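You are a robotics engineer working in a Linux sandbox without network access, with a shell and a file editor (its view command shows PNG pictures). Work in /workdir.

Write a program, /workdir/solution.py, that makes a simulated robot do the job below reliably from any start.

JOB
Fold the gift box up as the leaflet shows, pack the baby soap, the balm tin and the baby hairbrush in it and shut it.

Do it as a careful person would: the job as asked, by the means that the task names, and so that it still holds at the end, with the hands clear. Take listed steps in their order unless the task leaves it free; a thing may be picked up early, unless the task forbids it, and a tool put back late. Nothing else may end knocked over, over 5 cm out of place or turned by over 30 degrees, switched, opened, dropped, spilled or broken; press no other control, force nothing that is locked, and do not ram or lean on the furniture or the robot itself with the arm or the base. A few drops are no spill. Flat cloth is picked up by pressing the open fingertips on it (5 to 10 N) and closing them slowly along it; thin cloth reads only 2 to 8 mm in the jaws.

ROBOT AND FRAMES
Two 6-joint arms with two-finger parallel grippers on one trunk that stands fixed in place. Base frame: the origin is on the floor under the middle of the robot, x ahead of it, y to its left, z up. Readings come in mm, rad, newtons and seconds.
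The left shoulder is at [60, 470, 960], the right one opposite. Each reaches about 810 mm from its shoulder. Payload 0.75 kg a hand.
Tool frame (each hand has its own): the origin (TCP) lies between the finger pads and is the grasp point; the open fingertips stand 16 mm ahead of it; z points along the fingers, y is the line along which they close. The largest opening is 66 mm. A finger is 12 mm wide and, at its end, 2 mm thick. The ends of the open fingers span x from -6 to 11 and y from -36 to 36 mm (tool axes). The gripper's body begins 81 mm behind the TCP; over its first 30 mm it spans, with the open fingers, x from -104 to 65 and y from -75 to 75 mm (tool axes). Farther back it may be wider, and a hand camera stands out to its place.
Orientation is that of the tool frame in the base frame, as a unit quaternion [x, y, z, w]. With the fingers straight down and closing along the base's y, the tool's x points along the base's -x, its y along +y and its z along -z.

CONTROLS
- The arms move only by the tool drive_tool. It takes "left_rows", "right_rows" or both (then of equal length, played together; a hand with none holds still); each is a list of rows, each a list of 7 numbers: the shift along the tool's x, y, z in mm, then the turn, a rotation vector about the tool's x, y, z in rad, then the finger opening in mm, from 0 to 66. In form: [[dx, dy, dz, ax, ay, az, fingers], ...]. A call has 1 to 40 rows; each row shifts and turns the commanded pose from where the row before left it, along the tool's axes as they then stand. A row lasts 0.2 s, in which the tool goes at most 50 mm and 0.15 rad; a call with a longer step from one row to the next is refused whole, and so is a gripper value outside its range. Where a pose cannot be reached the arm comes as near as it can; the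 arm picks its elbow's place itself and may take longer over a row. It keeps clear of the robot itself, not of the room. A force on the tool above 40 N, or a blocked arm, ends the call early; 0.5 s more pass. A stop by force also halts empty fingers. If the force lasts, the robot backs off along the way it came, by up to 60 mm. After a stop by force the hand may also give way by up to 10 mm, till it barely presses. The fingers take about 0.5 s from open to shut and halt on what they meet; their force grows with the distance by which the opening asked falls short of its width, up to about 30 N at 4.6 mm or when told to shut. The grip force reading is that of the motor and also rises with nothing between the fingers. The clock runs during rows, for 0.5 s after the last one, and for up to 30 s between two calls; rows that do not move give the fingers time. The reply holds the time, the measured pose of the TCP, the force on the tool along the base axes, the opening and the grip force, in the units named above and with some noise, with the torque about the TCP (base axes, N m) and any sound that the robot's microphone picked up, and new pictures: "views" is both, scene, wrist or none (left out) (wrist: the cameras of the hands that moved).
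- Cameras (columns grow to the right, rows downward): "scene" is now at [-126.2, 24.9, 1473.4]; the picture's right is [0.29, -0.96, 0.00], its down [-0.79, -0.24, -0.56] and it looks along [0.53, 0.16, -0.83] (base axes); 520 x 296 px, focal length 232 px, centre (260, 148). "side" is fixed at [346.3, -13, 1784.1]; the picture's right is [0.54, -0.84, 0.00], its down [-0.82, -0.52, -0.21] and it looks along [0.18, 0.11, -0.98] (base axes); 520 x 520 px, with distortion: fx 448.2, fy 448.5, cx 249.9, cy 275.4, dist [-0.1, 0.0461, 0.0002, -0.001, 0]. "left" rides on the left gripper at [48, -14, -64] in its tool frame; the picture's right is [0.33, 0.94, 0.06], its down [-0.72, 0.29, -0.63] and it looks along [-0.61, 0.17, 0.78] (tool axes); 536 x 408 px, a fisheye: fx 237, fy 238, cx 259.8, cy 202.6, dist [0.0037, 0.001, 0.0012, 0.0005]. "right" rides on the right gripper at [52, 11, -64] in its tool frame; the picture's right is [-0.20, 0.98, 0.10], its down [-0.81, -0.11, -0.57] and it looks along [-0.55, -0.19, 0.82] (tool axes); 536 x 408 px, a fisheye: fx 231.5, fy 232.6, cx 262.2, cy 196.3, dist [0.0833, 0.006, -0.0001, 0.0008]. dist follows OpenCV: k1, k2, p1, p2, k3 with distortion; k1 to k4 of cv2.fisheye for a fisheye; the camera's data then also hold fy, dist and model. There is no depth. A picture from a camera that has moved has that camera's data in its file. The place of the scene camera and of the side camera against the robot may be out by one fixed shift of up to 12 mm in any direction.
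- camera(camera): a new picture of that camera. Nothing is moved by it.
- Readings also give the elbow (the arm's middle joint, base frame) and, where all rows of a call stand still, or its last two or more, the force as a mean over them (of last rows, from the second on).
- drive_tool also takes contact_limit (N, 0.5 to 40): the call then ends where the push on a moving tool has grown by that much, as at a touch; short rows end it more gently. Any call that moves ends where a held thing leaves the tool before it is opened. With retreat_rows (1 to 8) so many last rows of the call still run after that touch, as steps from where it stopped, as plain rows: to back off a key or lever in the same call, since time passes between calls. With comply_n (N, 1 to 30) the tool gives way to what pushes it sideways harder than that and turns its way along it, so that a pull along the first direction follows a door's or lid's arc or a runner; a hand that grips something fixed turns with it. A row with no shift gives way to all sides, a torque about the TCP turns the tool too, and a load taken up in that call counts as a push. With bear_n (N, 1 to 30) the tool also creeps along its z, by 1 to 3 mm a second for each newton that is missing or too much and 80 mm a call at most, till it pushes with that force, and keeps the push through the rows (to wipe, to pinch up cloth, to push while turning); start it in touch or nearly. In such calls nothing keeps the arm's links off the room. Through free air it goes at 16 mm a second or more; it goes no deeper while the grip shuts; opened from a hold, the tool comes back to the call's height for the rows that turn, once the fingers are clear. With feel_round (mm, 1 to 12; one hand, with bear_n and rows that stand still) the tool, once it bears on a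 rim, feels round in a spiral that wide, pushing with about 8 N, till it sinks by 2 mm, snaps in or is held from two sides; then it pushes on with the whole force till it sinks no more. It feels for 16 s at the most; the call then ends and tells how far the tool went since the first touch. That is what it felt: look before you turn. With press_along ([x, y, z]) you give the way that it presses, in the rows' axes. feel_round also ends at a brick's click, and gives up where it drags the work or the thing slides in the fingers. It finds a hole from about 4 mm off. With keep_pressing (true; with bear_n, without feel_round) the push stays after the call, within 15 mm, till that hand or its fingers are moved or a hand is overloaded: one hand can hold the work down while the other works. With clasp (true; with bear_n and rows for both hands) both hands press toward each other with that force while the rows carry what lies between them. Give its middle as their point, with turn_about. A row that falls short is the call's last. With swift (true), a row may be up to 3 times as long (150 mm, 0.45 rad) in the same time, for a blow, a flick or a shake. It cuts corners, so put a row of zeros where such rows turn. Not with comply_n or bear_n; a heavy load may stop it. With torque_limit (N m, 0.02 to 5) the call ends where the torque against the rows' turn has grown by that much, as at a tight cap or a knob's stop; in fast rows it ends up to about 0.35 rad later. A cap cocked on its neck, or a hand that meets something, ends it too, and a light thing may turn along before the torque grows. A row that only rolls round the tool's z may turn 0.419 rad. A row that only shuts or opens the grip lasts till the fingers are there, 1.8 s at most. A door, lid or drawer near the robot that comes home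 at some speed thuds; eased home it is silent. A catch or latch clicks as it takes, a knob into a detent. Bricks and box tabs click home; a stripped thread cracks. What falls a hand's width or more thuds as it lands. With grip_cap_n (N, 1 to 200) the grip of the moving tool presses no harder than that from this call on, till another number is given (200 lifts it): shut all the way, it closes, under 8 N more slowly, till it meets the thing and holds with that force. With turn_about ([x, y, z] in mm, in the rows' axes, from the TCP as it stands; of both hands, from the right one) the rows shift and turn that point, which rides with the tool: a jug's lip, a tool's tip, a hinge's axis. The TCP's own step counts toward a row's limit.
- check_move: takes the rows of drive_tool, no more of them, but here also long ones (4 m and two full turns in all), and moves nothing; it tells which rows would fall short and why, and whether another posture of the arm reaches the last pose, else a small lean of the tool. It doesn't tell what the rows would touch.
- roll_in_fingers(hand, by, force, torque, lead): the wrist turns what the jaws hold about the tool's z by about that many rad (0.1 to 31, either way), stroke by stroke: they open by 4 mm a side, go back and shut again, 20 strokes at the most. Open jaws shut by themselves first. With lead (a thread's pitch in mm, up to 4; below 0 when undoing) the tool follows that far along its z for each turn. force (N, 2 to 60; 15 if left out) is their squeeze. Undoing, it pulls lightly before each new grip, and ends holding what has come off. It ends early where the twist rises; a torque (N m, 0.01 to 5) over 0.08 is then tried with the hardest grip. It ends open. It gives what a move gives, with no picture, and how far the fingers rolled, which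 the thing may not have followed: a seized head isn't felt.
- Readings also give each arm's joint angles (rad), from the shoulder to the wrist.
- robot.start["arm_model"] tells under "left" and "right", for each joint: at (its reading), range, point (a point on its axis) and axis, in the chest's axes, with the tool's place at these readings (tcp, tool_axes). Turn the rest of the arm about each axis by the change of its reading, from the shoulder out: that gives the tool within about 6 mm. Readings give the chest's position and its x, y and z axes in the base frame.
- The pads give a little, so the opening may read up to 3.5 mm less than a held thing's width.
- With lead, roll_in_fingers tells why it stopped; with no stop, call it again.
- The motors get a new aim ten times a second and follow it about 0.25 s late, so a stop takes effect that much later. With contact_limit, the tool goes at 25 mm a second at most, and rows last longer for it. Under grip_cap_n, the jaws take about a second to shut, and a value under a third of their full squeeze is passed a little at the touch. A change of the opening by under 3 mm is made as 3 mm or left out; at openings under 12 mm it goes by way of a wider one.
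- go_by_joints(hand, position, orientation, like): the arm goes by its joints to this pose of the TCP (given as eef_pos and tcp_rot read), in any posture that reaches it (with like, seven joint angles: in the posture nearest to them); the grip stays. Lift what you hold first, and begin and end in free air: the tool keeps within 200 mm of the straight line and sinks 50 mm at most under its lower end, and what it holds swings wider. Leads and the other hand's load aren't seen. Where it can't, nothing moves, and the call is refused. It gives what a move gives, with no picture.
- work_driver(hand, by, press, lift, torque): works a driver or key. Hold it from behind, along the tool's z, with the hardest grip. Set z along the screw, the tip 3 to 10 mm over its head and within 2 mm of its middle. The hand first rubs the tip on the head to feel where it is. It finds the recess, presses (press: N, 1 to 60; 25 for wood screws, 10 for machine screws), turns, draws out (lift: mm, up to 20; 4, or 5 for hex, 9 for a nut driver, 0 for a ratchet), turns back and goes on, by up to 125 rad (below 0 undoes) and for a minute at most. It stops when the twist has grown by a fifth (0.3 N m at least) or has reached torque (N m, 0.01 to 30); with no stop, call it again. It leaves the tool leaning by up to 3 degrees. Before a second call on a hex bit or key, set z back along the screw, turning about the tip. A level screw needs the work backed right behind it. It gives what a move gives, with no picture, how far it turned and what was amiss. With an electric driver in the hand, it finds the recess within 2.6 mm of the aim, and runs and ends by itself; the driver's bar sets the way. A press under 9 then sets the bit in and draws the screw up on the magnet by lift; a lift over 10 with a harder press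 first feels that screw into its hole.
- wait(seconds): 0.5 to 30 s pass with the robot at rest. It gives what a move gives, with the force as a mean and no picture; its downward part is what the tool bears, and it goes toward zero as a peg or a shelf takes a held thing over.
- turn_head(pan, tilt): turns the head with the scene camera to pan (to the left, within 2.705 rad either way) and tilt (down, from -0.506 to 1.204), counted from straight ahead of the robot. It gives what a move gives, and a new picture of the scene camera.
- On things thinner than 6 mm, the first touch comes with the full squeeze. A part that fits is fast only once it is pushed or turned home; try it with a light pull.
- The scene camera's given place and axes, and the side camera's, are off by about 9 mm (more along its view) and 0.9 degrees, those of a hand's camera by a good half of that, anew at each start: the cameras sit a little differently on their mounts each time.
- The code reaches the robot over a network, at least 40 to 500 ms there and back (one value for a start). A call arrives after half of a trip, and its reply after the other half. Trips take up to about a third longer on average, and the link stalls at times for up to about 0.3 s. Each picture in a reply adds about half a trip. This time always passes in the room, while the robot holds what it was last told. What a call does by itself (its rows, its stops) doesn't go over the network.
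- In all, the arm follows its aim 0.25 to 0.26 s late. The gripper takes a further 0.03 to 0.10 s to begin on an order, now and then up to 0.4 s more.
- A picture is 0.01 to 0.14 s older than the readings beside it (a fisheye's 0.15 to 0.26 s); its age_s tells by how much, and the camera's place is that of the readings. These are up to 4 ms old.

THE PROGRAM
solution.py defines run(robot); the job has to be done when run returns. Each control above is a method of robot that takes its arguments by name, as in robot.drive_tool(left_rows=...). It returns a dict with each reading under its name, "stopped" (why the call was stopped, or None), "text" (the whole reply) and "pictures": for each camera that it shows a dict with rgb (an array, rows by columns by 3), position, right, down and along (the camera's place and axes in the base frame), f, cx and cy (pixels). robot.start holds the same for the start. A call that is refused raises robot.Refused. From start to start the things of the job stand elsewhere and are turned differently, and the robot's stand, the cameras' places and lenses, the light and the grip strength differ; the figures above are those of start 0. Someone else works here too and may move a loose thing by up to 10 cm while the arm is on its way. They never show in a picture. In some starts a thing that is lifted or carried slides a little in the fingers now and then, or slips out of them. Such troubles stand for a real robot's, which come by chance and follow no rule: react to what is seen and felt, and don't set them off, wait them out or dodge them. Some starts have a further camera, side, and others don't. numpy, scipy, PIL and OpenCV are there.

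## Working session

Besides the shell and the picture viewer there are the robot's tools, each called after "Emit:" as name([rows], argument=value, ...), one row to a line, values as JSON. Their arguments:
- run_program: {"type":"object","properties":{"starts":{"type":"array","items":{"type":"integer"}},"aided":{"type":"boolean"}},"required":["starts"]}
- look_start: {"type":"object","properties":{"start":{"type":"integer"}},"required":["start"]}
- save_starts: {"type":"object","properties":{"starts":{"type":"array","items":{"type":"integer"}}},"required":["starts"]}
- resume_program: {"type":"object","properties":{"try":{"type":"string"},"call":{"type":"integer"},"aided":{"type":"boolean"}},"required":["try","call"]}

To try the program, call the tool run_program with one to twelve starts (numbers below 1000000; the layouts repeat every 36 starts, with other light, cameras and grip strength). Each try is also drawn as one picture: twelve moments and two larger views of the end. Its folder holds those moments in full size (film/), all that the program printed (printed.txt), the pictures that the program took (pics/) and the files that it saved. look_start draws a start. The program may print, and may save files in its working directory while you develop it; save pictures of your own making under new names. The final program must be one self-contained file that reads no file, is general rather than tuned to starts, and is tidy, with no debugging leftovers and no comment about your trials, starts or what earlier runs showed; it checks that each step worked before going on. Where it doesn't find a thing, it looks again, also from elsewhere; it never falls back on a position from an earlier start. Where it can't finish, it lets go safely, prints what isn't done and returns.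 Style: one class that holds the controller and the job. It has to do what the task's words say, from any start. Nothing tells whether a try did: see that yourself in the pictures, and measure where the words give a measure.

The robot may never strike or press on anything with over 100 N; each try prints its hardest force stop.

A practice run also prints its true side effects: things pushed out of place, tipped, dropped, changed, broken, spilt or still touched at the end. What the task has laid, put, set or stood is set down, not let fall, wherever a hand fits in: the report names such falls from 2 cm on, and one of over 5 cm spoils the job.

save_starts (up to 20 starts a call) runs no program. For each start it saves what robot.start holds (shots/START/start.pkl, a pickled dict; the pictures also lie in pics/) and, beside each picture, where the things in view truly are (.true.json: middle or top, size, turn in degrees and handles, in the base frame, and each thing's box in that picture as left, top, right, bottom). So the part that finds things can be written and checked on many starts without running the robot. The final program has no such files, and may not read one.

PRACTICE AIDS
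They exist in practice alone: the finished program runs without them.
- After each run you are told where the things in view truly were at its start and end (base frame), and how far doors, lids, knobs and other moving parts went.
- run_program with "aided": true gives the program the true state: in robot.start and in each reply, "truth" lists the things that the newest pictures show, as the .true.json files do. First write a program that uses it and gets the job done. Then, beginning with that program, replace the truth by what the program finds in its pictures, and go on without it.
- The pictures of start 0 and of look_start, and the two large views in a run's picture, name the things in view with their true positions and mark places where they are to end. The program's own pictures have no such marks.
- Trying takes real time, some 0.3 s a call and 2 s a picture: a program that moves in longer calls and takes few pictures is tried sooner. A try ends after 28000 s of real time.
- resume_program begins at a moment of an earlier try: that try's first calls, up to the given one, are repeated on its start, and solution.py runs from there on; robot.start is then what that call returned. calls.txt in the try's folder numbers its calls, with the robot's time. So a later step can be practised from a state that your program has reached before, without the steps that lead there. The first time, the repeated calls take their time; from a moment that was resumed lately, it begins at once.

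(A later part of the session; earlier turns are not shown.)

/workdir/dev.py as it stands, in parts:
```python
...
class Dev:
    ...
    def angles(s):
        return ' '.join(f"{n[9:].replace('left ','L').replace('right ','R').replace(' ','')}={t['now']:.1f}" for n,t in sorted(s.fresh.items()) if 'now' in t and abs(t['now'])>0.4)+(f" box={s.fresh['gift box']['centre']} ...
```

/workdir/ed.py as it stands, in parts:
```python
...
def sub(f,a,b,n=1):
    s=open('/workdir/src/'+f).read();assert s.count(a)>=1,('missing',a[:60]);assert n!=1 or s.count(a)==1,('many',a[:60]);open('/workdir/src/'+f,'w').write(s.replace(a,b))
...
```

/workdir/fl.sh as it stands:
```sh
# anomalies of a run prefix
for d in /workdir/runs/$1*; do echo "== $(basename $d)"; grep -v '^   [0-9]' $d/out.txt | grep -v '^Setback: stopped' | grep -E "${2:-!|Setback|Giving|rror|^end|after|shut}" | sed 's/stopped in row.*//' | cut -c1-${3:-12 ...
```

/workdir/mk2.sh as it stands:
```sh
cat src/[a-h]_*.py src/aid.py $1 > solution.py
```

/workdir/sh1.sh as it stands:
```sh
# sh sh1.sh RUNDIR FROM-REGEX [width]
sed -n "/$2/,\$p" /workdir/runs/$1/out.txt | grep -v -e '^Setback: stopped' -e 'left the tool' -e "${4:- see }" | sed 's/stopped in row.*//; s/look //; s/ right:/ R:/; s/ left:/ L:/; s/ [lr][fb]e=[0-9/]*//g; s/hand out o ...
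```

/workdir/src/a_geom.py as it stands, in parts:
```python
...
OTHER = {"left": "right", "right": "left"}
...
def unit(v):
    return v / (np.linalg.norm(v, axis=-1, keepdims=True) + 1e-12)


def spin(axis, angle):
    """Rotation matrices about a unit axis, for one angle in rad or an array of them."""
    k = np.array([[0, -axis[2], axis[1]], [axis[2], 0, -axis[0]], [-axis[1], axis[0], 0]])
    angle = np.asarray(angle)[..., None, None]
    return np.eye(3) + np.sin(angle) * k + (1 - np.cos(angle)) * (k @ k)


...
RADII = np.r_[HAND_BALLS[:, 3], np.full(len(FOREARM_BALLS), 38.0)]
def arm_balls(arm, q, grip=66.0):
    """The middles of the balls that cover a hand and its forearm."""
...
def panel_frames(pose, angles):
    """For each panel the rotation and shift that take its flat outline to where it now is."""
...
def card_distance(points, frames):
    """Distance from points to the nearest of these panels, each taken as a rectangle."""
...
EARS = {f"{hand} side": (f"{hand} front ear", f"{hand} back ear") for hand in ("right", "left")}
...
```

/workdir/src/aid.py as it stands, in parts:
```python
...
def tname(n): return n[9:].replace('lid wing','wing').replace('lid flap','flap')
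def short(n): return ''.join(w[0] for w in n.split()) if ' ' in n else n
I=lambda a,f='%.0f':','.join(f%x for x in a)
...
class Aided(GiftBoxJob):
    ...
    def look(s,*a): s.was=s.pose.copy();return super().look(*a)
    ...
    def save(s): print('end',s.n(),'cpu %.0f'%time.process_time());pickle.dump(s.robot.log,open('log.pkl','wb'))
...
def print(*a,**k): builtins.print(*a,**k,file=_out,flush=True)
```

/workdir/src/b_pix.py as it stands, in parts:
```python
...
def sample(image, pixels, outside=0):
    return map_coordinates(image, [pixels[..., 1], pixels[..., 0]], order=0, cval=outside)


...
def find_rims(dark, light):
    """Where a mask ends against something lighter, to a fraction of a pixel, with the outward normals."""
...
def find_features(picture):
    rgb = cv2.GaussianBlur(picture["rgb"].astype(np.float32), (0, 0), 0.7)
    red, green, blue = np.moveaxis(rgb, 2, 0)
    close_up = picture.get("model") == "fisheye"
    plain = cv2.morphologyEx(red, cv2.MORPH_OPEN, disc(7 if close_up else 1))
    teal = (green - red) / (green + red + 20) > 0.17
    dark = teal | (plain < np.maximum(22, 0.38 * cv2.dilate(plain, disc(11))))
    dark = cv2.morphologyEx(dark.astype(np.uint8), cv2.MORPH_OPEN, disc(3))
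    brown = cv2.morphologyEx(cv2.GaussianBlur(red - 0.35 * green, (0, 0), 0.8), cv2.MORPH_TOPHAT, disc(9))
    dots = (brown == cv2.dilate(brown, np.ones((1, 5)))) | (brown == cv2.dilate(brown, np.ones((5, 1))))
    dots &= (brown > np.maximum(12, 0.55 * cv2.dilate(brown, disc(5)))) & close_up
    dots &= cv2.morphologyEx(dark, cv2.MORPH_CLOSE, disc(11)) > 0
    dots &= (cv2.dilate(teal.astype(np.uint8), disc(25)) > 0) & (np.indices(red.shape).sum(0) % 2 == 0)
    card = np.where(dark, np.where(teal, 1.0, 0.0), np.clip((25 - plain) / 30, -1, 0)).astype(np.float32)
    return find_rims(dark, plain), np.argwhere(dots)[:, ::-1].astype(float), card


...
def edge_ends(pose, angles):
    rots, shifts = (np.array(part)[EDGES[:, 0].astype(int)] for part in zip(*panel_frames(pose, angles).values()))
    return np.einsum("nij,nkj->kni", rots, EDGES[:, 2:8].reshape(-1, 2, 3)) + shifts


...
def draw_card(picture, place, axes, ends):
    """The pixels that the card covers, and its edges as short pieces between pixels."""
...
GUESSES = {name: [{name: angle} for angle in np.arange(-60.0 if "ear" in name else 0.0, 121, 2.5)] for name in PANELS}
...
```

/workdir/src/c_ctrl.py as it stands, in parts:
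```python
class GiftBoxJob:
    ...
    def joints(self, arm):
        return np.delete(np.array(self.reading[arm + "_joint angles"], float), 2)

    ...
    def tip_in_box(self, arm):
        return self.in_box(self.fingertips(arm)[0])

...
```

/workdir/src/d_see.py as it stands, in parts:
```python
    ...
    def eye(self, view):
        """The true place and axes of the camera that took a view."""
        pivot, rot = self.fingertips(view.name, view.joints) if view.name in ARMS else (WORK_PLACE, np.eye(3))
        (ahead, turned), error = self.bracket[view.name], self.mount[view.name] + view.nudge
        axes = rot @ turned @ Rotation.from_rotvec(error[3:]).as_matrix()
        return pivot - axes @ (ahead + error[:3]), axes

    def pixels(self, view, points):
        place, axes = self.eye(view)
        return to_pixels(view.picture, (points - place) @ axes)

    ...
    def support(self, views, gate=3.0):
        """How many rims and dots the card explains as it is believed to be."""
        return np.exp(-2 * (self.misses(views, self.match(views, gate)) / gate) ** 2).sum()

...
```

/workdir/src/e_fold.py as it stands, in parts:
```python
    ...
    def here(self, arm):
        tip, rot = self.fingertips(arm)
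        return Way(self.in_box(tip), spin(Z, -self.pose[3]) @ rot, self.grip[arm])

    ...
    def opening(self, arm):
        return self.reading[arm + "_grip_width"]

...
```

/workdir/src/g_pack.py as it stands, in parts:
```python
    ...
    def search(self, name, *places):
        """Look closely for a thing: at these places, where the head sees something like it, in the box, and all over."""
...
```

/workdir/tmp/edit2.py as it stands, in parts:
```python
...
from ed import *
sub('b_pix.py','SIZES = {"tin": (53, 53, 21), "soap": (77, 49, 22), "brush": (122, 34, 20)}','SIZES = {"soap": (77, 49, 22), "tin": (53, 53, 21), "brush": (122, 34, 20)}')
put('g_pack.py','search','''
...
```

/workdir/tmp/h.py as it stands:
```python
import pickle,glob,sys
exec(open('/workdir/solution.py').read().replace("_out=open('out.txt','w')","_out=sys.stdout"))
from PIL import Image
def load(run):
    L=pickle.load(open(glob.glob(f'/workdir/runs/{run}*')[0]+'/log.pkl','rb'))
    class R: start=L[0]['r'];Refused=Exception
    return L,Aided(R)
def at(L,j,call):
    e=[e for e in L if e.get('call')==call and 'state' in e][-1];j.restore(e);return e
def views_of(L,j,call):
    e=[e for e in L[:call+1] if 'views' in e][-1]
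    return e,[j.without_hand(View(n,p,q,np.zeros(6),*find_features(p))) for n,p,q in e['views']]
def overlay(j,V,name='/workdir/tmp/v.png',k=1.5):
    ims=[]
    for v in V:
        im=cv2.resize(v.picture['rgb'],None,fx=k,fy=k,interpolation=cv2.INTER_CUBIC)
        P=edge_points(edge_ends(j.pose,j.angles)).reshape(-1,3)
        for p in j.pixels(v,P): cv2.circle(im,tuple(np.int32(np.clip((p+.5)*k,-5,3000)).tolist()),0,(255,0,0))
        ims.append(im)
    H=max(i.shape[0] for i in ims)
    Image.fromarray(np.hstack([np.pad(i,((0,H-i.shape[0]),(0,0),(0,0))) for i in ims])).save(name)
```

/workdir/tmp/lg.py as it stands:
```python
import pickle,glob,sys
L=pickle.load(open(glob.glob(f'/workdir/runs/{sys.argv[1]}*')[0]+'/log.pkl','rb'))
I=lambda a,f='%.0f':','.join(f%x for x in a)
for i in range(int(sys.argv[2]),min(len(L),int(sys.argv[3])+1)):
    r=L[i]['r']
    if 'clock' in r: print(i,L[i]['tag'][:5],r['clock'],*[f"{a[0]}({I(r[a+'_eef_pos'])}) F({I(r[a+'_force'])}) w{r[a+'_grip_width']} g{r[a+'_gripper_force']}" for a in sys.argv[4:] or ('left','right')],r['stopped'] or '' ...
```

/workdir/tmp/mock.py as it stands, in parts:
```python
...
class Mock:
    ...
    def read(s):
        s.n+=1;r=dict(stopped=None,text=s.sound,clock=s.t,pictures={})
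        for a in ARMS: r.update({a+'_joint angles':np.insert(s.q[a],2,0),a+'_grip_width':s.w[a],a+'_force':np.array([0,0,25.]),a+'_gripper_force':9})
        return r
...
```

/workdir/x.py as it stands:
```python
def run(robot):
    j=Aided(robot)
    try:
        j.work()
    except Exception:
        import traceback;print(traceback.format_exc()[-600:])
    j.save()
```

View /workdir/tmp/v.png

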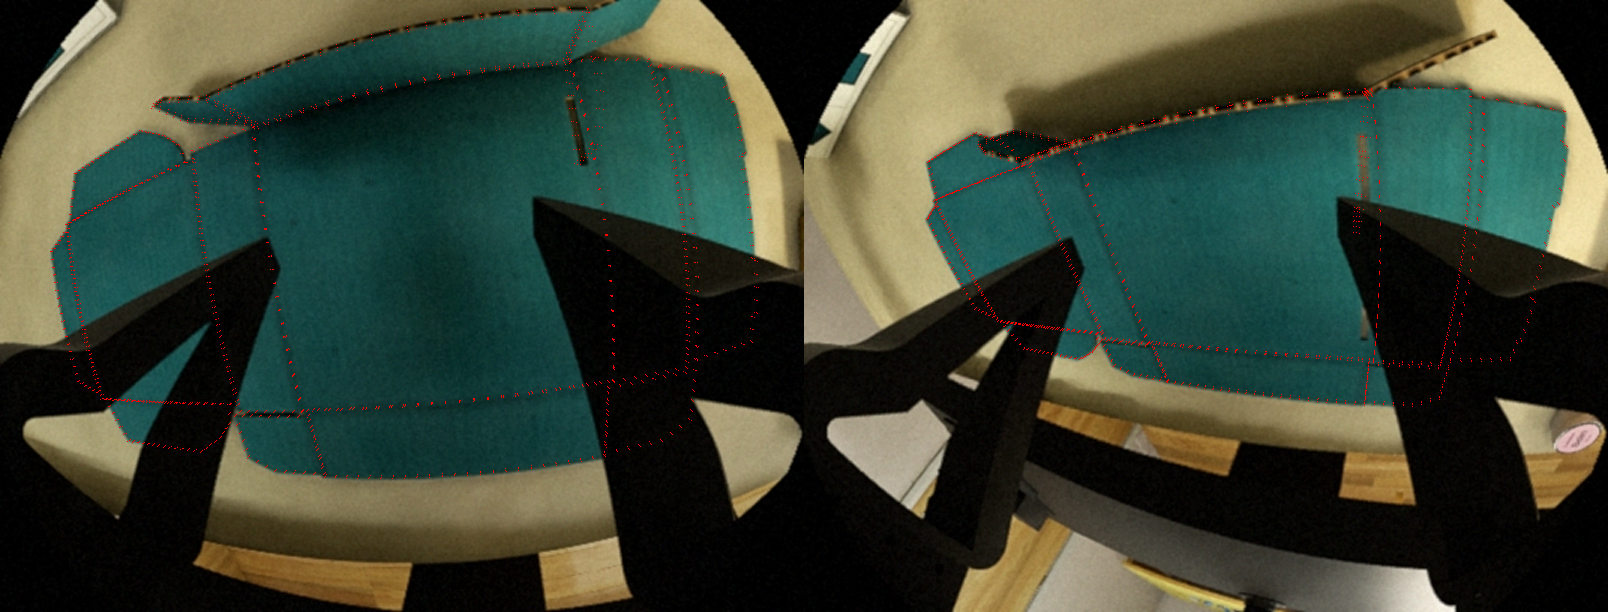

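```bash
cd /workdir && export OMP_NUM_THREADS=1 && sh sh1.sh 102_start150 'flap' 150; sh fl.sh 102 'raise the back|shut the lid|bend' 130 | grep -v 'Setback' | sed 's/look //; s/ [lr][fb]e=[0-9/-]*//g'
```

```text
890 flap 0 L: 899 flap=18/21
910 flap 0 L: 919 flap=44
933 raise the back wall 6 L: 943 bw=12/16 lid=2/-2
956 raise the back wall 6 L: 966 bw=15/17
979 raise the back wall 5 L: 989 bw=17/20 lid=3/-2
1005 laid brush 428,-79,178
1005 pack the brush 0 R: 1014 bw=15/20 lid=4/-2
1017 raise the back wall 5 L: Setback: out of reach
1029 bw=18/20 lid=2/-2
1050 laid soap 477,-2,268
1050 pack the soap 0 R: 1059 bw=17/21 lid=3/-2 rw=100
1087 bw=16/21 lid=3/-2
1111 laid tin 399,9,28
1111 pack the tin 1 R: 1120 bw=16/21 lid=4/-2
1123 raise the back wall 5 L: Setback: out of reach
1135 bw=18/21 lid=2/-2 rw=98
1165 shut the lid 2 L: 1175 bw=90/88 lid=87/95 rw=94/96 flap=49/85
The box is folded, packed and shut.
end 1176 cpu 261
== 102_start144
Giving up: could not look. Not done: pack the soap, pack the tin, pack the brush, shut the lid.
== 102_start146
1155 raise the back wall 3 left: 1165 bw=19/21 rw=102/97
1241 raise the back wall 16 left: 1251 bw=17/20 lid=2/-2 rw=96
1303 raise the back wall 17 left: 1313 bw=17/20 lid=3/-2 rw=96
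1342 shut the lid 5 left: 1352 bw=88 flap=58/85
== 102_start148
1015 raise the back wall 4 left: 1025 bw=24/26 lw=95/93 rw=93
1138 shut the lid 0 left: 1148 rs=93/90 bw=90/88 flap=69/85
== 102_start149
947 raise the back wall 7 left: 957 bw=15/17
971 raise the back wall 7 left: 981 bw=14/18 lid=3/-2 flap=41/45
995 raise the back wall 8 left: 1005 bw=16/20 lid=4/-2 flap=41/45
1020 raise the back wall 8 left: 1030 bw=17/21 lid=4/-2
1175 shut the lid 3 left: 1185 bw=90/88 lid=96 flap=21/85
== 102_start150
933 raise the back wall 6 left: 943 bw=12/16 lid=2/-2
956 raise the back wall 6 left: 966 bw=15/17
979 raise the back wall 5 left: 989 bw=17/20 lid=3/-2
1165 shut the lid 2 left: 1175 bw=90/88 lid=87/95 rw=94/96 flap=49/85
== 102_start155
959 raise the back wall 4 left: 969 bw=18/20 lid=2/-1
1088 shut the lid 4 left: 1098 rs=93/90 wt=86/90 bw=87 lid=99/95 flap=50/85
== 102_start157
1165 raise the back wall 5 left: 1175 bw=18/21 lid=2/-1
1280 shut the lid 0 left: 1290 bw=88 rw=102/95 flap=68/85
== 102_start159
1048 raise the back wall 5 left: 1059 fw=85/89 bw=14/19 lid=3/-2
1074 raise the back wall 5 left: 1084 fw=86/89 bw=18/21 flap=50/47
1259 shut the lid 1 left: 1269 d(-0,2,-0,-3) ls=85/89 rs=77/84 fw=81/89 bw=83/68 lid=63/54 lw=101/95 rw=91/94 flap
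Giving up: could not roll the inner wall in. Not done: fold the walls, shut the lid.
== 102_start164
1018 raise the back wall 2 left: 1028 bw=23/25
1149 shut the lid 2 left: 1159 bw=86 lid=96 rw=96/91 flap=50/85
== 102_start169
991 raise the back wall 3 left: 1001 bw=24/26
1155 shut the lid 2 left: 1166 bw=88 rw=102/96 flap=68/85
== 102_start172
1029 raise the back wall 3 left: 1039 bw=24/26
1183 shut the lid 1 left: 1193 bw=86 lid=98/95 flap=60/85
== 102_start175
1025 raise the back wall 6 left: 1035 bw=20/22 lw=96
1150 shut the lid 2 left: 1160 bw=90/88 lid=90/95 flap=69/85
```

```bash
cd /workdir && export OMP_NUM_THREADS=1 && for a in "148 753 759 left" "149 218 224 left" "155 739 745 left" "157 370 377 right" "172 767 773 left" "172 829 835 left" "175 345 349 left"; do set -- $a; echo == $1; python tmp/lg.py 102_start$1 $2 $3 $4 | cut -c1-90; done
```

```text
== 148
753 drive 1802.9 l(566,232,760) F(-4,2,24) w65.3 g0.0 
754 drive 1804.7 l(566,232,760) F(3,1,27) w61.0 g9.0 
755 drive 1806.1 l(565,233,761) F(6,-0,25) w60.5 g10.3 
756 drive 1808.1 l(563,233,764) F(6,-1,26) w60.2 g12.7 
757 drive 1810.8 l(560,233,768) F(8,-3,17) w53.2 g10.3 
758 drive 1812.8 l(558,233,769) F(10,-2,22) w43.5 g10.8 
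759 drive 1814.3 l(557,233,774) F(-0,0,-0) w45.1 g0.1 stopped in row 5 (left hand): the fo
== 149
218 drive 517.9 l(476,-10,786) F(2,-3,-2) w66.0 g0.1 
219 drive 519.3 l(477,-8,761) F(-3,2,1) w66.0 g0.1 
220 drive 522.2 l(477,-8,756) F(5,-4,20) w65.6 g0.1 
221 drive 524.5 l(474,-9,756) F(3,-3,29) w58.3 g6.8 
222 drive 526.0 l(470,-11,761) F(4,-5,25) w56.2 g9.5 
223 drive 527.7 l(463,-12,765) F(5,-5,22) w49.1 g7.6 
224 drive 529.1 l(461,-12,769) F(-0,2,1) w49.0 g0.1 stopped in row 4 (left hand): the forc
== 155
739 drive 1804.2 l(474,254,792) F(-1,1,1) w65.6 g0.0 
740 drive 1805.4 l(473,255,789) F(-2,1,0) w65.6 g0.1 
741 drive 1806.9 l(473,255,766) F(1,-1,-0) w65.6 g0.1 
742 drive 1809.8 l(472,256,762) F(2,-0,20) w65.1 g0.2 
743 drive 1811.8 l(470,255,762) F(4,-2,28) w59.9 g8.4 
744 drive 1813.7 l(459,252,768) F(-3,-0,35) w47.5 g0.1 
745 drive 1815.6 l(442,247,770) F(-2,0,6) w36.5 g1.2 stopped in row 7 (left hand): the for
== 157
370 drive 861.7 r(315,-5,755) F(-0,0,2) w66.1 g0.2 
371 drive 862.9 r(314,-4,755) F(1,2,-2) w66.1 g0.1 
372 drive 864.1 r(314,-4,755) F(-0,0,-2) w66.1 g0.0 
373 drive 865.4 r(313,-2,756) F(2,2,-3) w66.1 g0.1 
374 drive 868.2 r(314,-3,751) F(-1,-0,22) w66.1 g0.2 
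375 drive 870.0 r(316,-4,751) F(-2,0,22) w61.6 g7.1 
376 drive 871.5 r(317,-3,753) F(-5,-2,29) w61.2 g9.3 
377 drive 872.5 r(317,-3,754) F(1,0,-0) w56.2 g0.0 stopped in row 3 (right hand): the forc
== 172
767 drive 1862.8 l(478,269,758) F(-3,2,24) w63.8 g0.1 
768 drive 1864.8 l(480,269,758) F(6,-1,18) w59.6 g8.4 
769 drive 1866.5 l(479,269,759) F(5,-0,27) w59.2 g9.3 
770 drive 1869.0 l(477,268,762) F(6,-2,26) w58.8 g13.4 
771 drive 1871.5 l(472,267,766) F(5,-1,26) w57.8 g12.8 
772 drive 1874.1 l(469,268,767) F(7,-2,16) w41.8 g8.1 
773 drive 1875.5 l(466,267,771) F(-1,-0,0) w42.4 g0.1 stopped in row 5 (left hand): the fo
== 172
829 drive 1989.6 l(448,246,801) F(3,-2,-1) w65.5 g0.0 
830 drive 1990.8 l(449,246,799) F(-1,1,0) w65.5 g0.0 
831 drive 1992.5 l(447,246,766) F(0,0,1) w65.5 g0.0 
832 drive 1995.3 l(447,246,760) F(3,0,20) w65.3 g0.0 
833 drive 1997.5 l(441,245,760) F(4,-2,28) w53.8 g0.0 
834 drive 1999.3 l(429,242,766) F(1,-1,27) w40.3 g0.1 
835 drive 2001.1 l(415,240,766) F(1,0,6) w28.3 g1.8 stopped in row 6 (left hand): the forc
== 175
345 drive 911.8 l(472,68,780) F(7,-5,-12) w0.0 g16.7 
346 drive 914.9 l(471,67,780) F(7,-5,-7) w0.0 g16.9 
347 drive 919.4 l(471,67,780) F(6,-5,-8) w0.0 g17.0 
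348 drive 920.9 l(461,82,773) F(-2,1,2) w0.0 g16.3 stopped in row 3 (left hand): the arm w
349 drive 922.8 l(460,80,773) F(-2,1,1) w0.0 g16.7 
```

```bash
cd /workdir && cat > tmp/c9.py <<'E'
import re,glob,sys
for d in sorted(sum([glob.glob(f'/workdir/runs/{r}*') for r in sys.argv[1:]],[])):
    seen={}
    for l in open(d+'/out.txt'):
        m=re.search(r'(\d+) look(.*)',l)
        if not m: continue
        for n,a,b in re.findall(r'(\w+)=(-?\d+)/(-?\d+)',m[2]):
            if abs(int(a)-int(b))>7 and n not in ('wt','iw') and not(n=='flap' and int(b)==85): seen.setdefault(n,[]).append(f'{m[1]}:{a}/{b}')
    print(d[-12:],{n:v[:2]+[len(v)] for n,v in seen.items()})
E
python tmp/c9.py 099 102 | sed "s/'//g" | cut -c1-260
```

```text
099_start109 {lfe: [472:-48/-39, 495:-47/-39, 3], flap: [952:23/32, 1]}
099_start110 {rbe: [706:95/75, 721:93/75, 5]}
099_start113 {lfe: [803:80/95, 839:70/95, 2], rfe: [803:80/96, 839:72/96, 3]}
099_start119 {flap: [1164:60/69, 1]}
099_start121 {}
099_start133 {}
099_start139 {rfe: [731:99/90, 751:99/90, 13], flap: [1070:55/65, 1]}
099_start142 {lw: [1052:102/94, 1]}
102_start144 {lfe: [627:94/78, 788:101/90, 5], rw: [930:95/75, 1]}
102_start146 {lfe: [582:87/72, 1]}
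102_start148 {flap: [941:13/21, 963:14/35, 3]}
102_start149 {flap: [893:21/40, 913:22/43, 2]}
102_start150 {lid: [1175:87/95, 1]}
102_start155 {}
102_start157 {lfe: [833:98/90, 852:98/90, 19]}
102_start159 {rfe: [362:99/-24, 382:98/-24, 31], lbe: [1269:93/164, 1283:93/162, 13], fw: [1269:81/89, 1283:80/89, 12], bw: [1269:83/68, 1283:85/39, 13], lid: [1269:63/54, 1283:64/41, 13], rbe: [1283:90/100, 1306:89/100, 11], ls: [1306:81/89, 1], rs: [1306:0/8
102_start164 {}
102_start169 {}
102_start172 {}
102_start175 {rfe: [360:-21/-12, 1]}
```

```bash
cd /workdir && export OMP_NUM_THREADS=1 && cat > tmp/a2.py <<'E'
exec(open('/workdir/tmp/h.py').read())
ims=[]
for run,call,name,rng in eval(sys.argv[1]):
    L,j=load(run);at(L,j,call);e,V=views_of(L,j,call)
    overlay(j,V[1:],k=1.3);ims.append(np.array(Image.open('/workdir/tmp/v.png')))
    print(run,call,e['moved'],j.angles[name]);b=np.array([j.support([v],4) for v in V]);o=[]
    for a in rng:
        j.angles[name]=a;o.append(f"{a}:{I([j.support([v],4) for v in V]-b)}")
    print(*o)
Image.fromarray(np.vstack(ims)).save('/workdir/tmp/v.png')
E
python tmp/a2.py "[('102_start146',582,'left front ear',range(60,105,4)),('102_start144',627,'left front ear',range(62,105,4))]"; grep -B2 -A3 '582 look' runs/102_start146/out.txt;  grep -B2 -A3 '627 look' runs/102_start144/out.txt
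```

```text
102_start146 582 ('left side', 'left back ear') 86.95644059297183
60:0,-5,1 64:0,-3,6 68:0,7,20 72:0,25,38 76:0,6,16 80:0,4,4 84:0,1,1 88:0,-0,-0 92:0,-1,-1 96:0,-2,-2 100:0,-2,-2 104:0,-3,-3
102_start144 627 ('left side', 'left back ear') 94.01014222827767
62:0,-8,-3 66:0,-7,-3 70:0,-6,-2 74:0,-1,4 78:0,18,40 82:0,7,27 86:0,5,7 90:0,2,2 94:0,0,0 98:0,-1,-1 102:0,-2,-1
518 right back ear 18 left: 528 look rs=82/81 rbe=91
546 left front ear 6 right: 556 look ls=84 lfe=91
572 left back ear 17 left: 582 look ls=82 lfe=87/72 lbe=93
593 inner wall 5 right: 602 look lfe=74/72 lbe=90/93 iw=12
617 left front ear 11 right: 627 look ls=77 lfe=97 lbe=86 iw=16/12
639 left back ear 14 left: 649 look ls=77 lbe=99 iw=16/12
571 left back ear 12 left: 581 look ls=75/72 lfe=80 lbe=87/89
595 left front ear 17 right: 605 look ls=73 lfe=98 lbe=83
617 left back ear 14 left: 627 look ls=73 lfe=94/78 lbe=98
639 inner wall 5 right: 648 look ls=76/73 lfe=84/79 iw=12/13
661 left front ear 18 right: 671 look ls=72 lfe=101 lbe=87 iw=15/13
690 raise the front wall 2 right: 700 look ls=75/72 lbe=83/87 fw=45 wt=-2/1 iw=27/23
```

View /workdir/tmp/v.png

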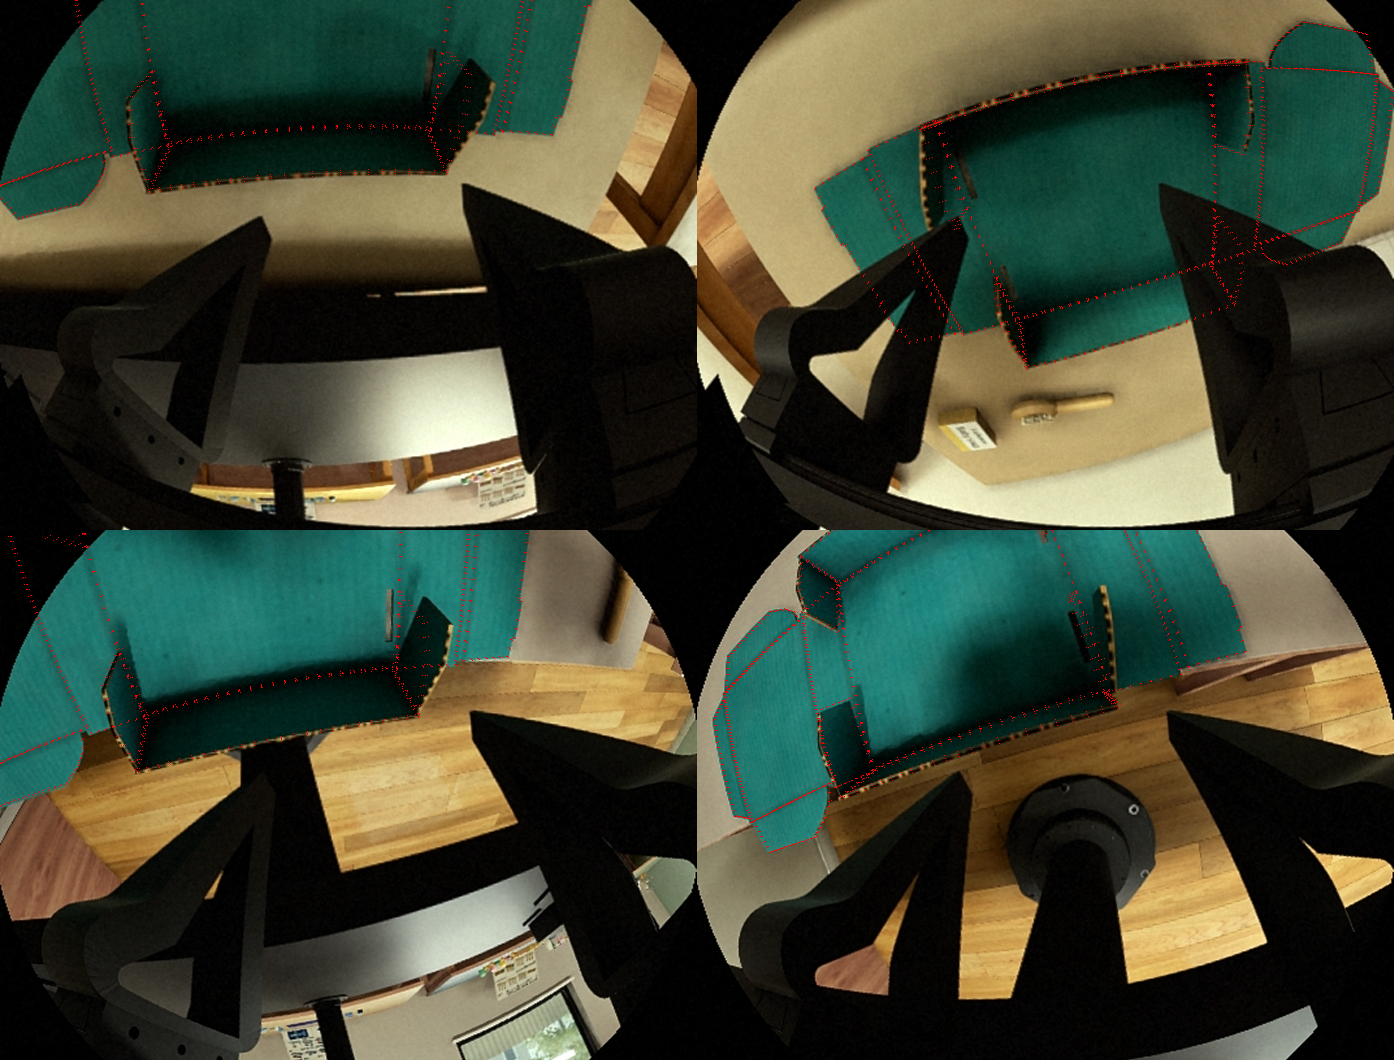

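```bash
cd /workdir && export OMP_NUM_THREADS=1 && cat >> tmp/h.py <<'E'
def steps_of(run):
    d=glob.glob(f'/workdir/runs/{run}*')[0];t=open(d+'/out.txt').read()
    return [(int(m[1]),m[2],int(m[3]),m[4]) for m in re.finditer(r'(?m)^(\d+) ([a-z ]+) (\d+) (left|right): ',t)]
def truth_at(L,call,back=10):
    T={}
    for e in L[call-back:call+1]: T.update({tname(t['name']):t['now'] for t in e['r'].get('truth') or [] if 'now' in t})
    return T
E
cat > tmp/a3.py <<'E'
exec(open('/workdir/tmp/h.py').read())
for d in sorted(glob.glob('/workdir/runs/102*')):
    run=d.split('/')[-1];L,j=load(run);marks=[e['call'] for e in L if e.get('mark')=='look']
    for call,title,cost,arm in steps_of(run):
        if not title.endswith('ear'): continue
        a=max(m for m in marks if m<call);b=min(m for m in marks if m>call);at(L,j,a)
        other=title.replace('front','X').replace('back','front').replace('X','back')
        T0,T1=truth_at(L,a),truth_at(L,b)
        if T0.get(other,0)<50 or other not in T1: continue
        j.angles[other]=T0[other];fr={other:panel_frames(j.pose,j.angles)[other]};o=[];h=OTHER[arm]
        for c in range(a+1,call+1):
            if 'clock' not in L[c]['r']: continue
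            j.reading=L[c]['r'];r=[]
            for w in (h,arm):
                balls=arm_balls(w,j.joints(w)+j.offsets[w],j.opening(w))+j.shift[w];r.append((card_distance(balls,fr)-RADII).min())
            o.append((*r,*j.tip_in_box(h),*(j.here(h).rot[:,2]*100)))
        o=np.array(o);k=o[:,0].argmin()
        print(run[-3:],call,short(title),cost,'other %.0f->%.0f'%(T0[other],T1[other]),'gap hold %.1f work %.0f'%(o[k,0],o[:,1].min()),k-len(o),I(o[k,2:]))
E
python tmp/a3.py
```

```text
144 521 rbe 11 other 92->92 gap hold 18.0 work 133 -8 77,-31,3,18,18,-97
144 571 lbe 12 other 89->80 gap hold 3.2 work 125 -6 -49,-58,3,36,-3,-93
144 595 lfe 17 other 89->84 gap hold 2.6 work 127 -9 -73,57,2,-0,0,-100
144 617 lbe 14 other 98->78 gap hold -0.7 work 121 -9 -75,-58,2,-0,-1,-100
144 661 lfe 18 other 98->87 gap hold -0.4 work 122 -10 -72,57,2,-1,1,-100
146 518 rbe 18 other 88->88 gap hold 8.0 work 127 -9 64,-32,2,-1,35,-93
146 572 lbe 17 other 91->72 gap hold -2.2 work 127 -12 -50,-57,2,19,17,-97
146 617 lfe 11 other 93->86 gap hold 1.3 work 123 -10 -67,57,1,-1,1,-100
146 639 lbe 14 other 98->98 gap hold 6.7 work 116 -9 -26,-31,4,58,22,-78
148 497 rbe 12 other 92->92 gap hold 5.8 work 133 -8 64,-55,2,-0,0,-100
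148 547 lbe 8 other 94->94 gap hold 12.7 work 127 -12 -61,-32,3,10,24,-97
149 407 rbe 6 other 93->93 gap hold 14.2 work 133 -10 62,-32,2,-12,23,-97
149 454 lbe 17 other 90->86 gap hold 6.4 work 125 -9 -68,-57,3,-0,-1,-100
149 479 lfe 14 other 94->94 gap hold 9.6 work 125 -10 -65,33,3,7,-24,-97
150 466 rbe 14 other 92->92 gap hold 9.3 work 134 -13 68,-56,3,-0,-0,-100
150 515 lbe 9 other 93->93 gap hold 20.3 work 125 -10 -61,-31,3,16,19,-97
155 472 rbe 19 other 94->94 gap hold 7.7 work 117 -10 62,-29,5,-2,36,-93
155 523 lbe 15 other 92->92 gap hold 9.6 work 99 -6 -69,-31,5,-2,36,-93
157 538 rbe 14 other 92->92 gap hold 12.5 work 134 -9 67,-31,3,11,23,-97
157 589 lbe 11 other 94->86 gap hold 5.1 work 126 -12 -68,-58,2,-0,-1,-100
157 615 lfe 10 other 90->87 gap hold 4.0 work 127 -9 -71,57,1,-1,0,-100
157 705 lbe 6 other 98->98 gap hold 14.3 work 128 -10 -66,-32,2,19,16,-97
159 564 lbe 16 other 94->94 gap hold 6.5 work 121 -6 -71,-57,2,-1,-0,-100
164 549 rbe 15 other 92->88 gap hold 3.5 work 132 -15 64,-27,10,6,51,-86
164 599 lbe 14 other 96->96 gap hold 7.7 work 124 -10 -72,-32,5,-5,36,-93
169 485 rbe 14 other 93->93 gap hold 17.2 work 132 -12 74,-30,4,17,19,-97
169 533 lbe 18 other 92->92 gap hold 8.0 work 124 -10 -70,-32,4,-3,35,-93
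172 501 rbe 15 other 93->93 gap hold 7.1 work 119 -10 59,-30,5,-5,36,-93
172 549 lbe 14 other 93->93 gap hold 8.2 work 122 -10 -71,-33,4,-5,35,-93
175 537 rbe 13 other 93->93 gap hold 13.4 work 124 -12 71,-32,4,14,21,-97
175 588 lbe 5 other 96->96 gap hold 16.9 work 129 -3 -61,-33,4,15,21,-97
```

```bash
cd /workdir && export OMP_NUM_THREADS=1 && python tmp/a2.py "[('102_start148',963,'flap',range(5,60,4)),('102_start149',893,'flap',range(12,60,4))]"; sh fl.sh 102 '^[0-9]+ flap' 60 | sed 's/.* look//' | tr '\n' ' ' | sed 's/==/\n/g'
```

```text
102_start148 963 ('flap',) 14.344394135813852
5:-1,-30,1 9:-0,-12,1 13:-0,-2,1 17:0,-1,-2 21:0,-5,-6 25:0,-8,-11 29:1,-9,-15 33:1,-7,-11 37:-1,-5,-9 41:-1,-3,-13 45:-1,3,-18 49:0,8,-22 53:0,5,-24 57:-0,-13,-26
102_start149 893 ('flap',) 20.792154047674806
12:-1,-21,-2 16:-0,-8,-1 20:-0,-1,0 24:-0,1,-2 28:-0,1,-7 32:-1,2,-11 36:-2,3,-7 40:-3,4,-6 44:-4,6,-15 48:-5,3,-25 52:-7,-8,-28 56:-8,-25,-31

 102_start144 1018 flap 0 left: Setback: the box does not slide as it shou 
 102_start146  lfe=97/90 rw=99/97 flap=22/20  lfe=97/90 rbe=94/91 flap=44 
 102_start148  rbe=94/90 rw=96/93 flap=13/21  rbe=95/90 flap=14/35  rbe=94/90 flap=16/40  flap=43 
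 102_start149  d(2,-5,0,-0) flap=18/25  flap=21/40  flap=22/43  flap=44 
 102_start150  lfe=93/90 flap=18/21  lfe=93/90 flap=44 
 102_start155  flap=0  d(2,-5,0,-0) flap=21/24  rbe=92/88 flap=45 
 102_start157  lfe=98/90 flap=18  lfe=98/90 flap=27/31  lfe=98/90 flap=38/44  lfe=98/90 flap=67 
 102_start159  flap=5  flap=23  lbe=87/90 flap=47 
 102_start164  d(1,-6,-0,0) flap=23  flap=45 
 102_start169  flap=3  flap=22  d(1,-4,-0,-0) flap=38  flap=66/68 
 102_start172  lfe=93/90 flap=21/23  lfe=93/90 flap=44 
 102_start175  flap=19  flap=32/36  flap=68 
```

View /workdir/tmp/v.png

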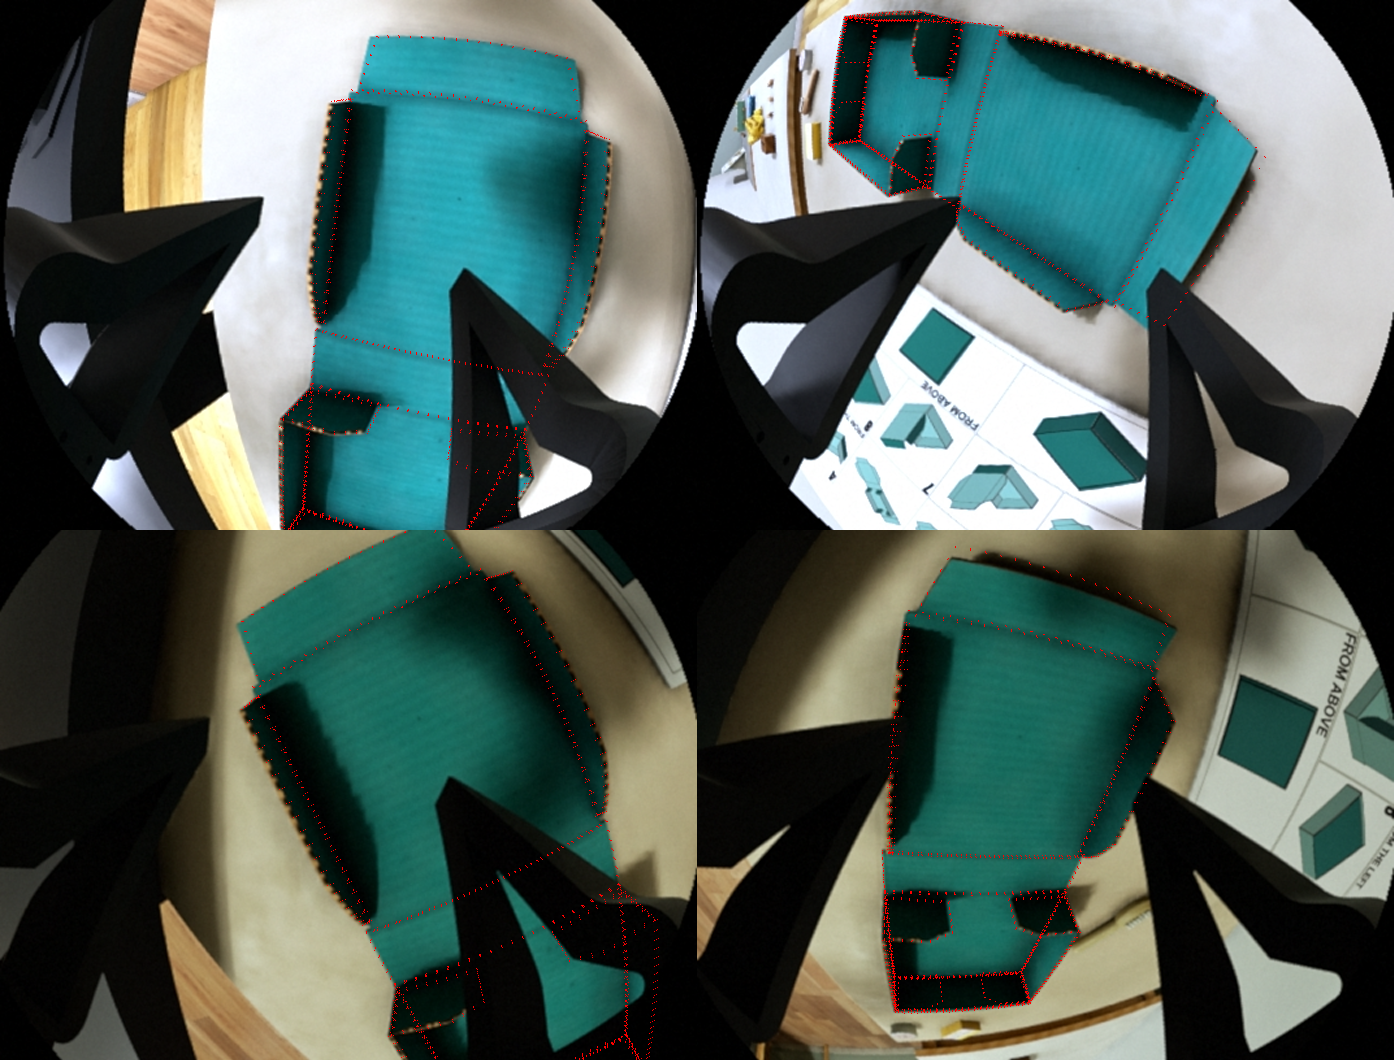

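```bash
cd /workdir && export OMP_NUM_THREADS=1 && cat > tmp/a4.py <<'E'
exec(open('/workdir/tmp/h.py').read())
SLOTS=np.array([(s*x,-84.3,0) for s in (-1,1) for x in range(29,67,3)])
out=[]
for d in sorted(glob.glob('/workdir/runs/102*')+glob.glob('/workdir/runs/099*'))[int(sys.argv[1])::2]:
    run=d.split('/')[-1];L,j=load(run)
    for call in [e['call'] for e in L if e.get('mark')=='look']:
        if run[-3:]=='144' and call>900 or run[-3:]=='159' and call>600: continue
        at(L,j,call);T=truth_at(L,call);e=[e for e in L[:call+1] if 'views' in e][-1];moved=e['moved']
        if not moved or moved[0] in('front wall','back wall'): continue
        e,V=views_of(L,j,call)
        W=[v._replace(dots=v.dots[cdist(v.dots,j.pixels(v,j.pose[:3]+SLOTS@spin(Z,j.pose[3]).T)).min(1)>6]) for v in V]
        names=moved if len(moved)==1 else (moved[0],*EARS[moved[0]])
        for name in names:
            if name not in T: continue
            was=j.angles[name];rows=[]
            for g in GUESSES[name]:
                j.angles.update(g);ends=edge_ends(j.pose,j.angles);A=np.zeros(3)
                for v in V[1:]:
                    c=v.card[(draw_card(v.picture,*j.eye(v),ends)[0]>0)&(j.blind[v.name]==0)];A+=[(c>0).sum(),(c==0).sum(),c[c<0].sum()]
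                rows.append([g[name],j.support(W,4),*A])
            j.angles[name]=was;out.append((run[-3:],call,name,was,T[name],e['before']['angles'][name],np.array(rows)))
    pickle.dump(out,open(f'/workdir/tmp/scan{sys.argv[1]}.pkl','wb'))
E
(timeout 3000 python tmp/a4.py 0 > tmp/o0.txt 2>&1 & timeout 3000 python tmp/a4.py 1 > tmp/o1.txt 2>&1; wait); cat tmp/o0.txt tmp/o1.txt
```

```text
(no output)
```

```bash
cd /workdir && export OMP_NUM_THREADS=1 && cat > tmp/a5.py <<'E'
import pickle,numpy as np
D=pickle.load(open('tmp/scan0.pkl','rb'))+pickle.load(open('tmp/scan1.pkl','rb'));print(len(D))
for w,k in [(0,0),(1/100,.3),(1/50,0),(1/50,.3),(1/50,.5),(1/25,0),(1/25,.15),(1/25,.3),(1/25,.5),(1/12,.15),(1/12,.3)]:
    E=[];bad=[]
    for run,call,name,was,T,before,R in D:
        m=R[:,1]+w*(R[:,2]-k*R[:,3]+R[:,4])-.03*abs(R[:,0]-before);a=R[m.argmax(),0];E.append(abs(a-T))
        if abs(a-T)>7: bad.append(f"{run}@{call}:{''.join(x[0] for x in name.split())}={a:.0f}/{T:.0f}")
    print('%.3f'%w,k,'mean %.2f'%np.mean(E),len(bad),*bad[:9])
E
python tmp/a5.py
```

```text
864
0.000 0 mean 1.47 9 109@472:lfe=-48/-39 109@933:f=12/20 109@952:f=18/32 148@941:f=12/21 148@963:f=15/35 119@1164:f=58/69 149@874:f=15/25 149@893:f=22/40 149@913:f=20/43
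0.010 0.3 mean 1.46 5 109@933:f=12/20 109@952:f=20/32 148@941:f=12/21 148@963:f=15/35 149@874:f=15/25
0.020 0 mean 1.55 5 109@933:f=12/20 109@952:f=20/32 148@941:f=12/21 148@963:f=15/35 149@874:f=15/25
0.020 0.3 mean 1.58 5 109@933:f=12/20 109@952:f=20/32 148@941:f=12/21 148@963:f=15/35 149@874:f=15/25
0.020 0.5 mean 1.59 5 109@933:f=12/20 109@952:f=20/32 148@941:f=12/21 148@963:f=15/35 149@874:f=15/25
0.040 0 mean 1.73 7 109@933:f=12/20 109@952:f=20/32 148@941:f=12/21 148@963:f=15/35 157@260:rs=0/7 119@842:rw=38/30 149@874:f=15/25
0.040 0.15 mean 1.74 7 109@933:f=12/20 109@952:f=20/32 148@941:f=12/21 148@963:f=15/35 157@260:rs=0/7 119@842:rw=38/30 149@874:f=15/25
0.040 0.3 mean 1.74 6 109@933:f=12/20 109@952:f=20/32 148@941:f=12/21 157@260:rs=0/7 119@842:rw=38/30 149@874:f=15/25
0.040 0.5 mean 1.77 6 109@933:f=12/20 109@952:f=20/32 148@941:f=12/21 157@260:rs=0/7 119@842:rw=38/30 149@874:f=15/25
0.083 0.15 mean 2.23 9 109@933:f=10/20 148@941:f=10/21 157@260:rs=0/7 172@438:lfe=120/-22 110@538:rbe=8/0 119@842:rw=38/30 119@864:rw=42/34 142@446:lfe=-30/-38 149@874:f=15/25
0.083 0.3 mean 2.27 9 109@933:f=10/20 148@941:f=10/21 157@260:rs=0/7 172@438:lfe=120/-22 110@538:rbe=12/0 119@842:rw=38/30 119@864:rw=42/34 142@446:lfe=-30/-38 149@874:f=15/25
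```

```bash
cd /workdir && export OMP_NUM_THREADS=1 && cat > tmp/a6.py <<'E'
exec(open('/workdir/tmp/h.py').read())
for run,call in [('102_start148',963),('102_start149',893),('099_start109',952)]:
    L,j=load(run);at(L,j,call);e,V=views_of(L,j,call);j.angles['flap']=truth_at(L,call)['flap']
    rot,sh=panel_frames(j.pose,j.angles)['flap']
    for v in V[2:]:
      for x in (-20,20):
        a,b=j.pixels(v,sh+np.array([[x,356,0],[x,346,0]])@rot.T);d=unit(a-b)
        print(run[-3:],*[I(v.picture['rgb'][int(p[1]+.5),int(p[0]+.5)]) for p in a+np.arange(-3,12,1.5)[:,None]*d])
E
python tmp/a6.py
```

```text
148 68,140,146 47,71,66 22,19,9 25,21,11 31,27,19 42,39,31 56,52,45 72,67,61 109,105,100 137,134,128
148 67,150,159 42,61,55 33,31,22 43,40,29 44,40,32 56,52,44 76,73,65 106,103,96 127,123,117 153,151,144
149 16,65,54 19,38,29 9,11,5 6,3,0 7,4,0 8,5,0 15,11,2 22,17,6 39,32,18 53,47,30
149 21,56,46 27,42,31 17,16,8 10,4,0 12,8,2 12,9,2 20,15,5 21,16,3 26,20,5 32,25,11
109 62,120,114 53,76,68 29,24,14 34,23,13 49,34,25 76,59,46 108,84,69 145,115,98 158,127,108 162,131,111
109 32,59,49 41,57,44 37,34,20 30,18,8 37,23,14 46,32,21 54,38,27 61,44,32 73,53,39 76,55,41
```

```bash
cd /workdir && export OMP_NUM_THREADS=1 && cat ed.py && python - <<'E'
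from ed import *
sub('b_pix.py','''    return find_rims(dark, plain), np.argwhere''','''    rims = find_rims(dark, plain)
    shadow = close_up & (sample(2 * red - green - blue, rims[:, :2] - 4 * rims[:, 2:]) > 6)
    return rims[~shadow], np.argwhere''')
E
sh mk2.sh x.py; (timeout 3000 python tmp/a4.py 0 > tmp/o0.txt 2>&1 & timeout 3000 python tmp/a4.py 1 > tmp/o1.txt 2>&1; wait); cat tmp/o0.txt tmp/o1.txt; python tmp/a5.py | head -4
```

```text
import re
def sub(f,a,b,n=1):
    s=open('/workdir/src/'+f).read();assert s.count(a)>=1,('missing',a[:60]);assert n!=1 or s.count(a)==1,('many',a[:60]);open('/workdir/src/'+f,'w').write(s.replace(a,b))
def put(f,name,text):
    """replace def/assignment `name` (method or top level) by text"""
    s=open('/workdir/src/'+f).read();m=re.search(r'^( *)(def %s\(|%s = )'%(name,name),s,re.M);assert m,name
    k=len(m[1]);e=re.search(r'^ {0,%d}[^ \n})\]]'%k,s[m.end():],re.M);i=s.index('\n',m.end())+1
    e=re.search(r'^ {0,%d}[^ \n})\]]'%k,s[i:],re.M);end=i+e.start() if e else len(s)
    old=s[m.start():end];tail=old[len(old.rstrip('\n')):]
    open('/workdir/src/'+f,'w').write(s[:m.start()]+(text.strip('\n')+tail if text else '')+s[end:])
864
0.000 0 mean 1.42 5 109@472:lfe=-48/-39 109@933:f=12/20 148@941:f=12/21 148@963:f=50/35 149@874:f=15/25
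0.010 0.3 mean 1.48 3 109@933:f=12/20 148@941:f=12/21 149@874:f=15/25
0.020 0 mean 1.55 3 109@933:f=12/20 148@941:f=12/21 149@874:f=15/25
```

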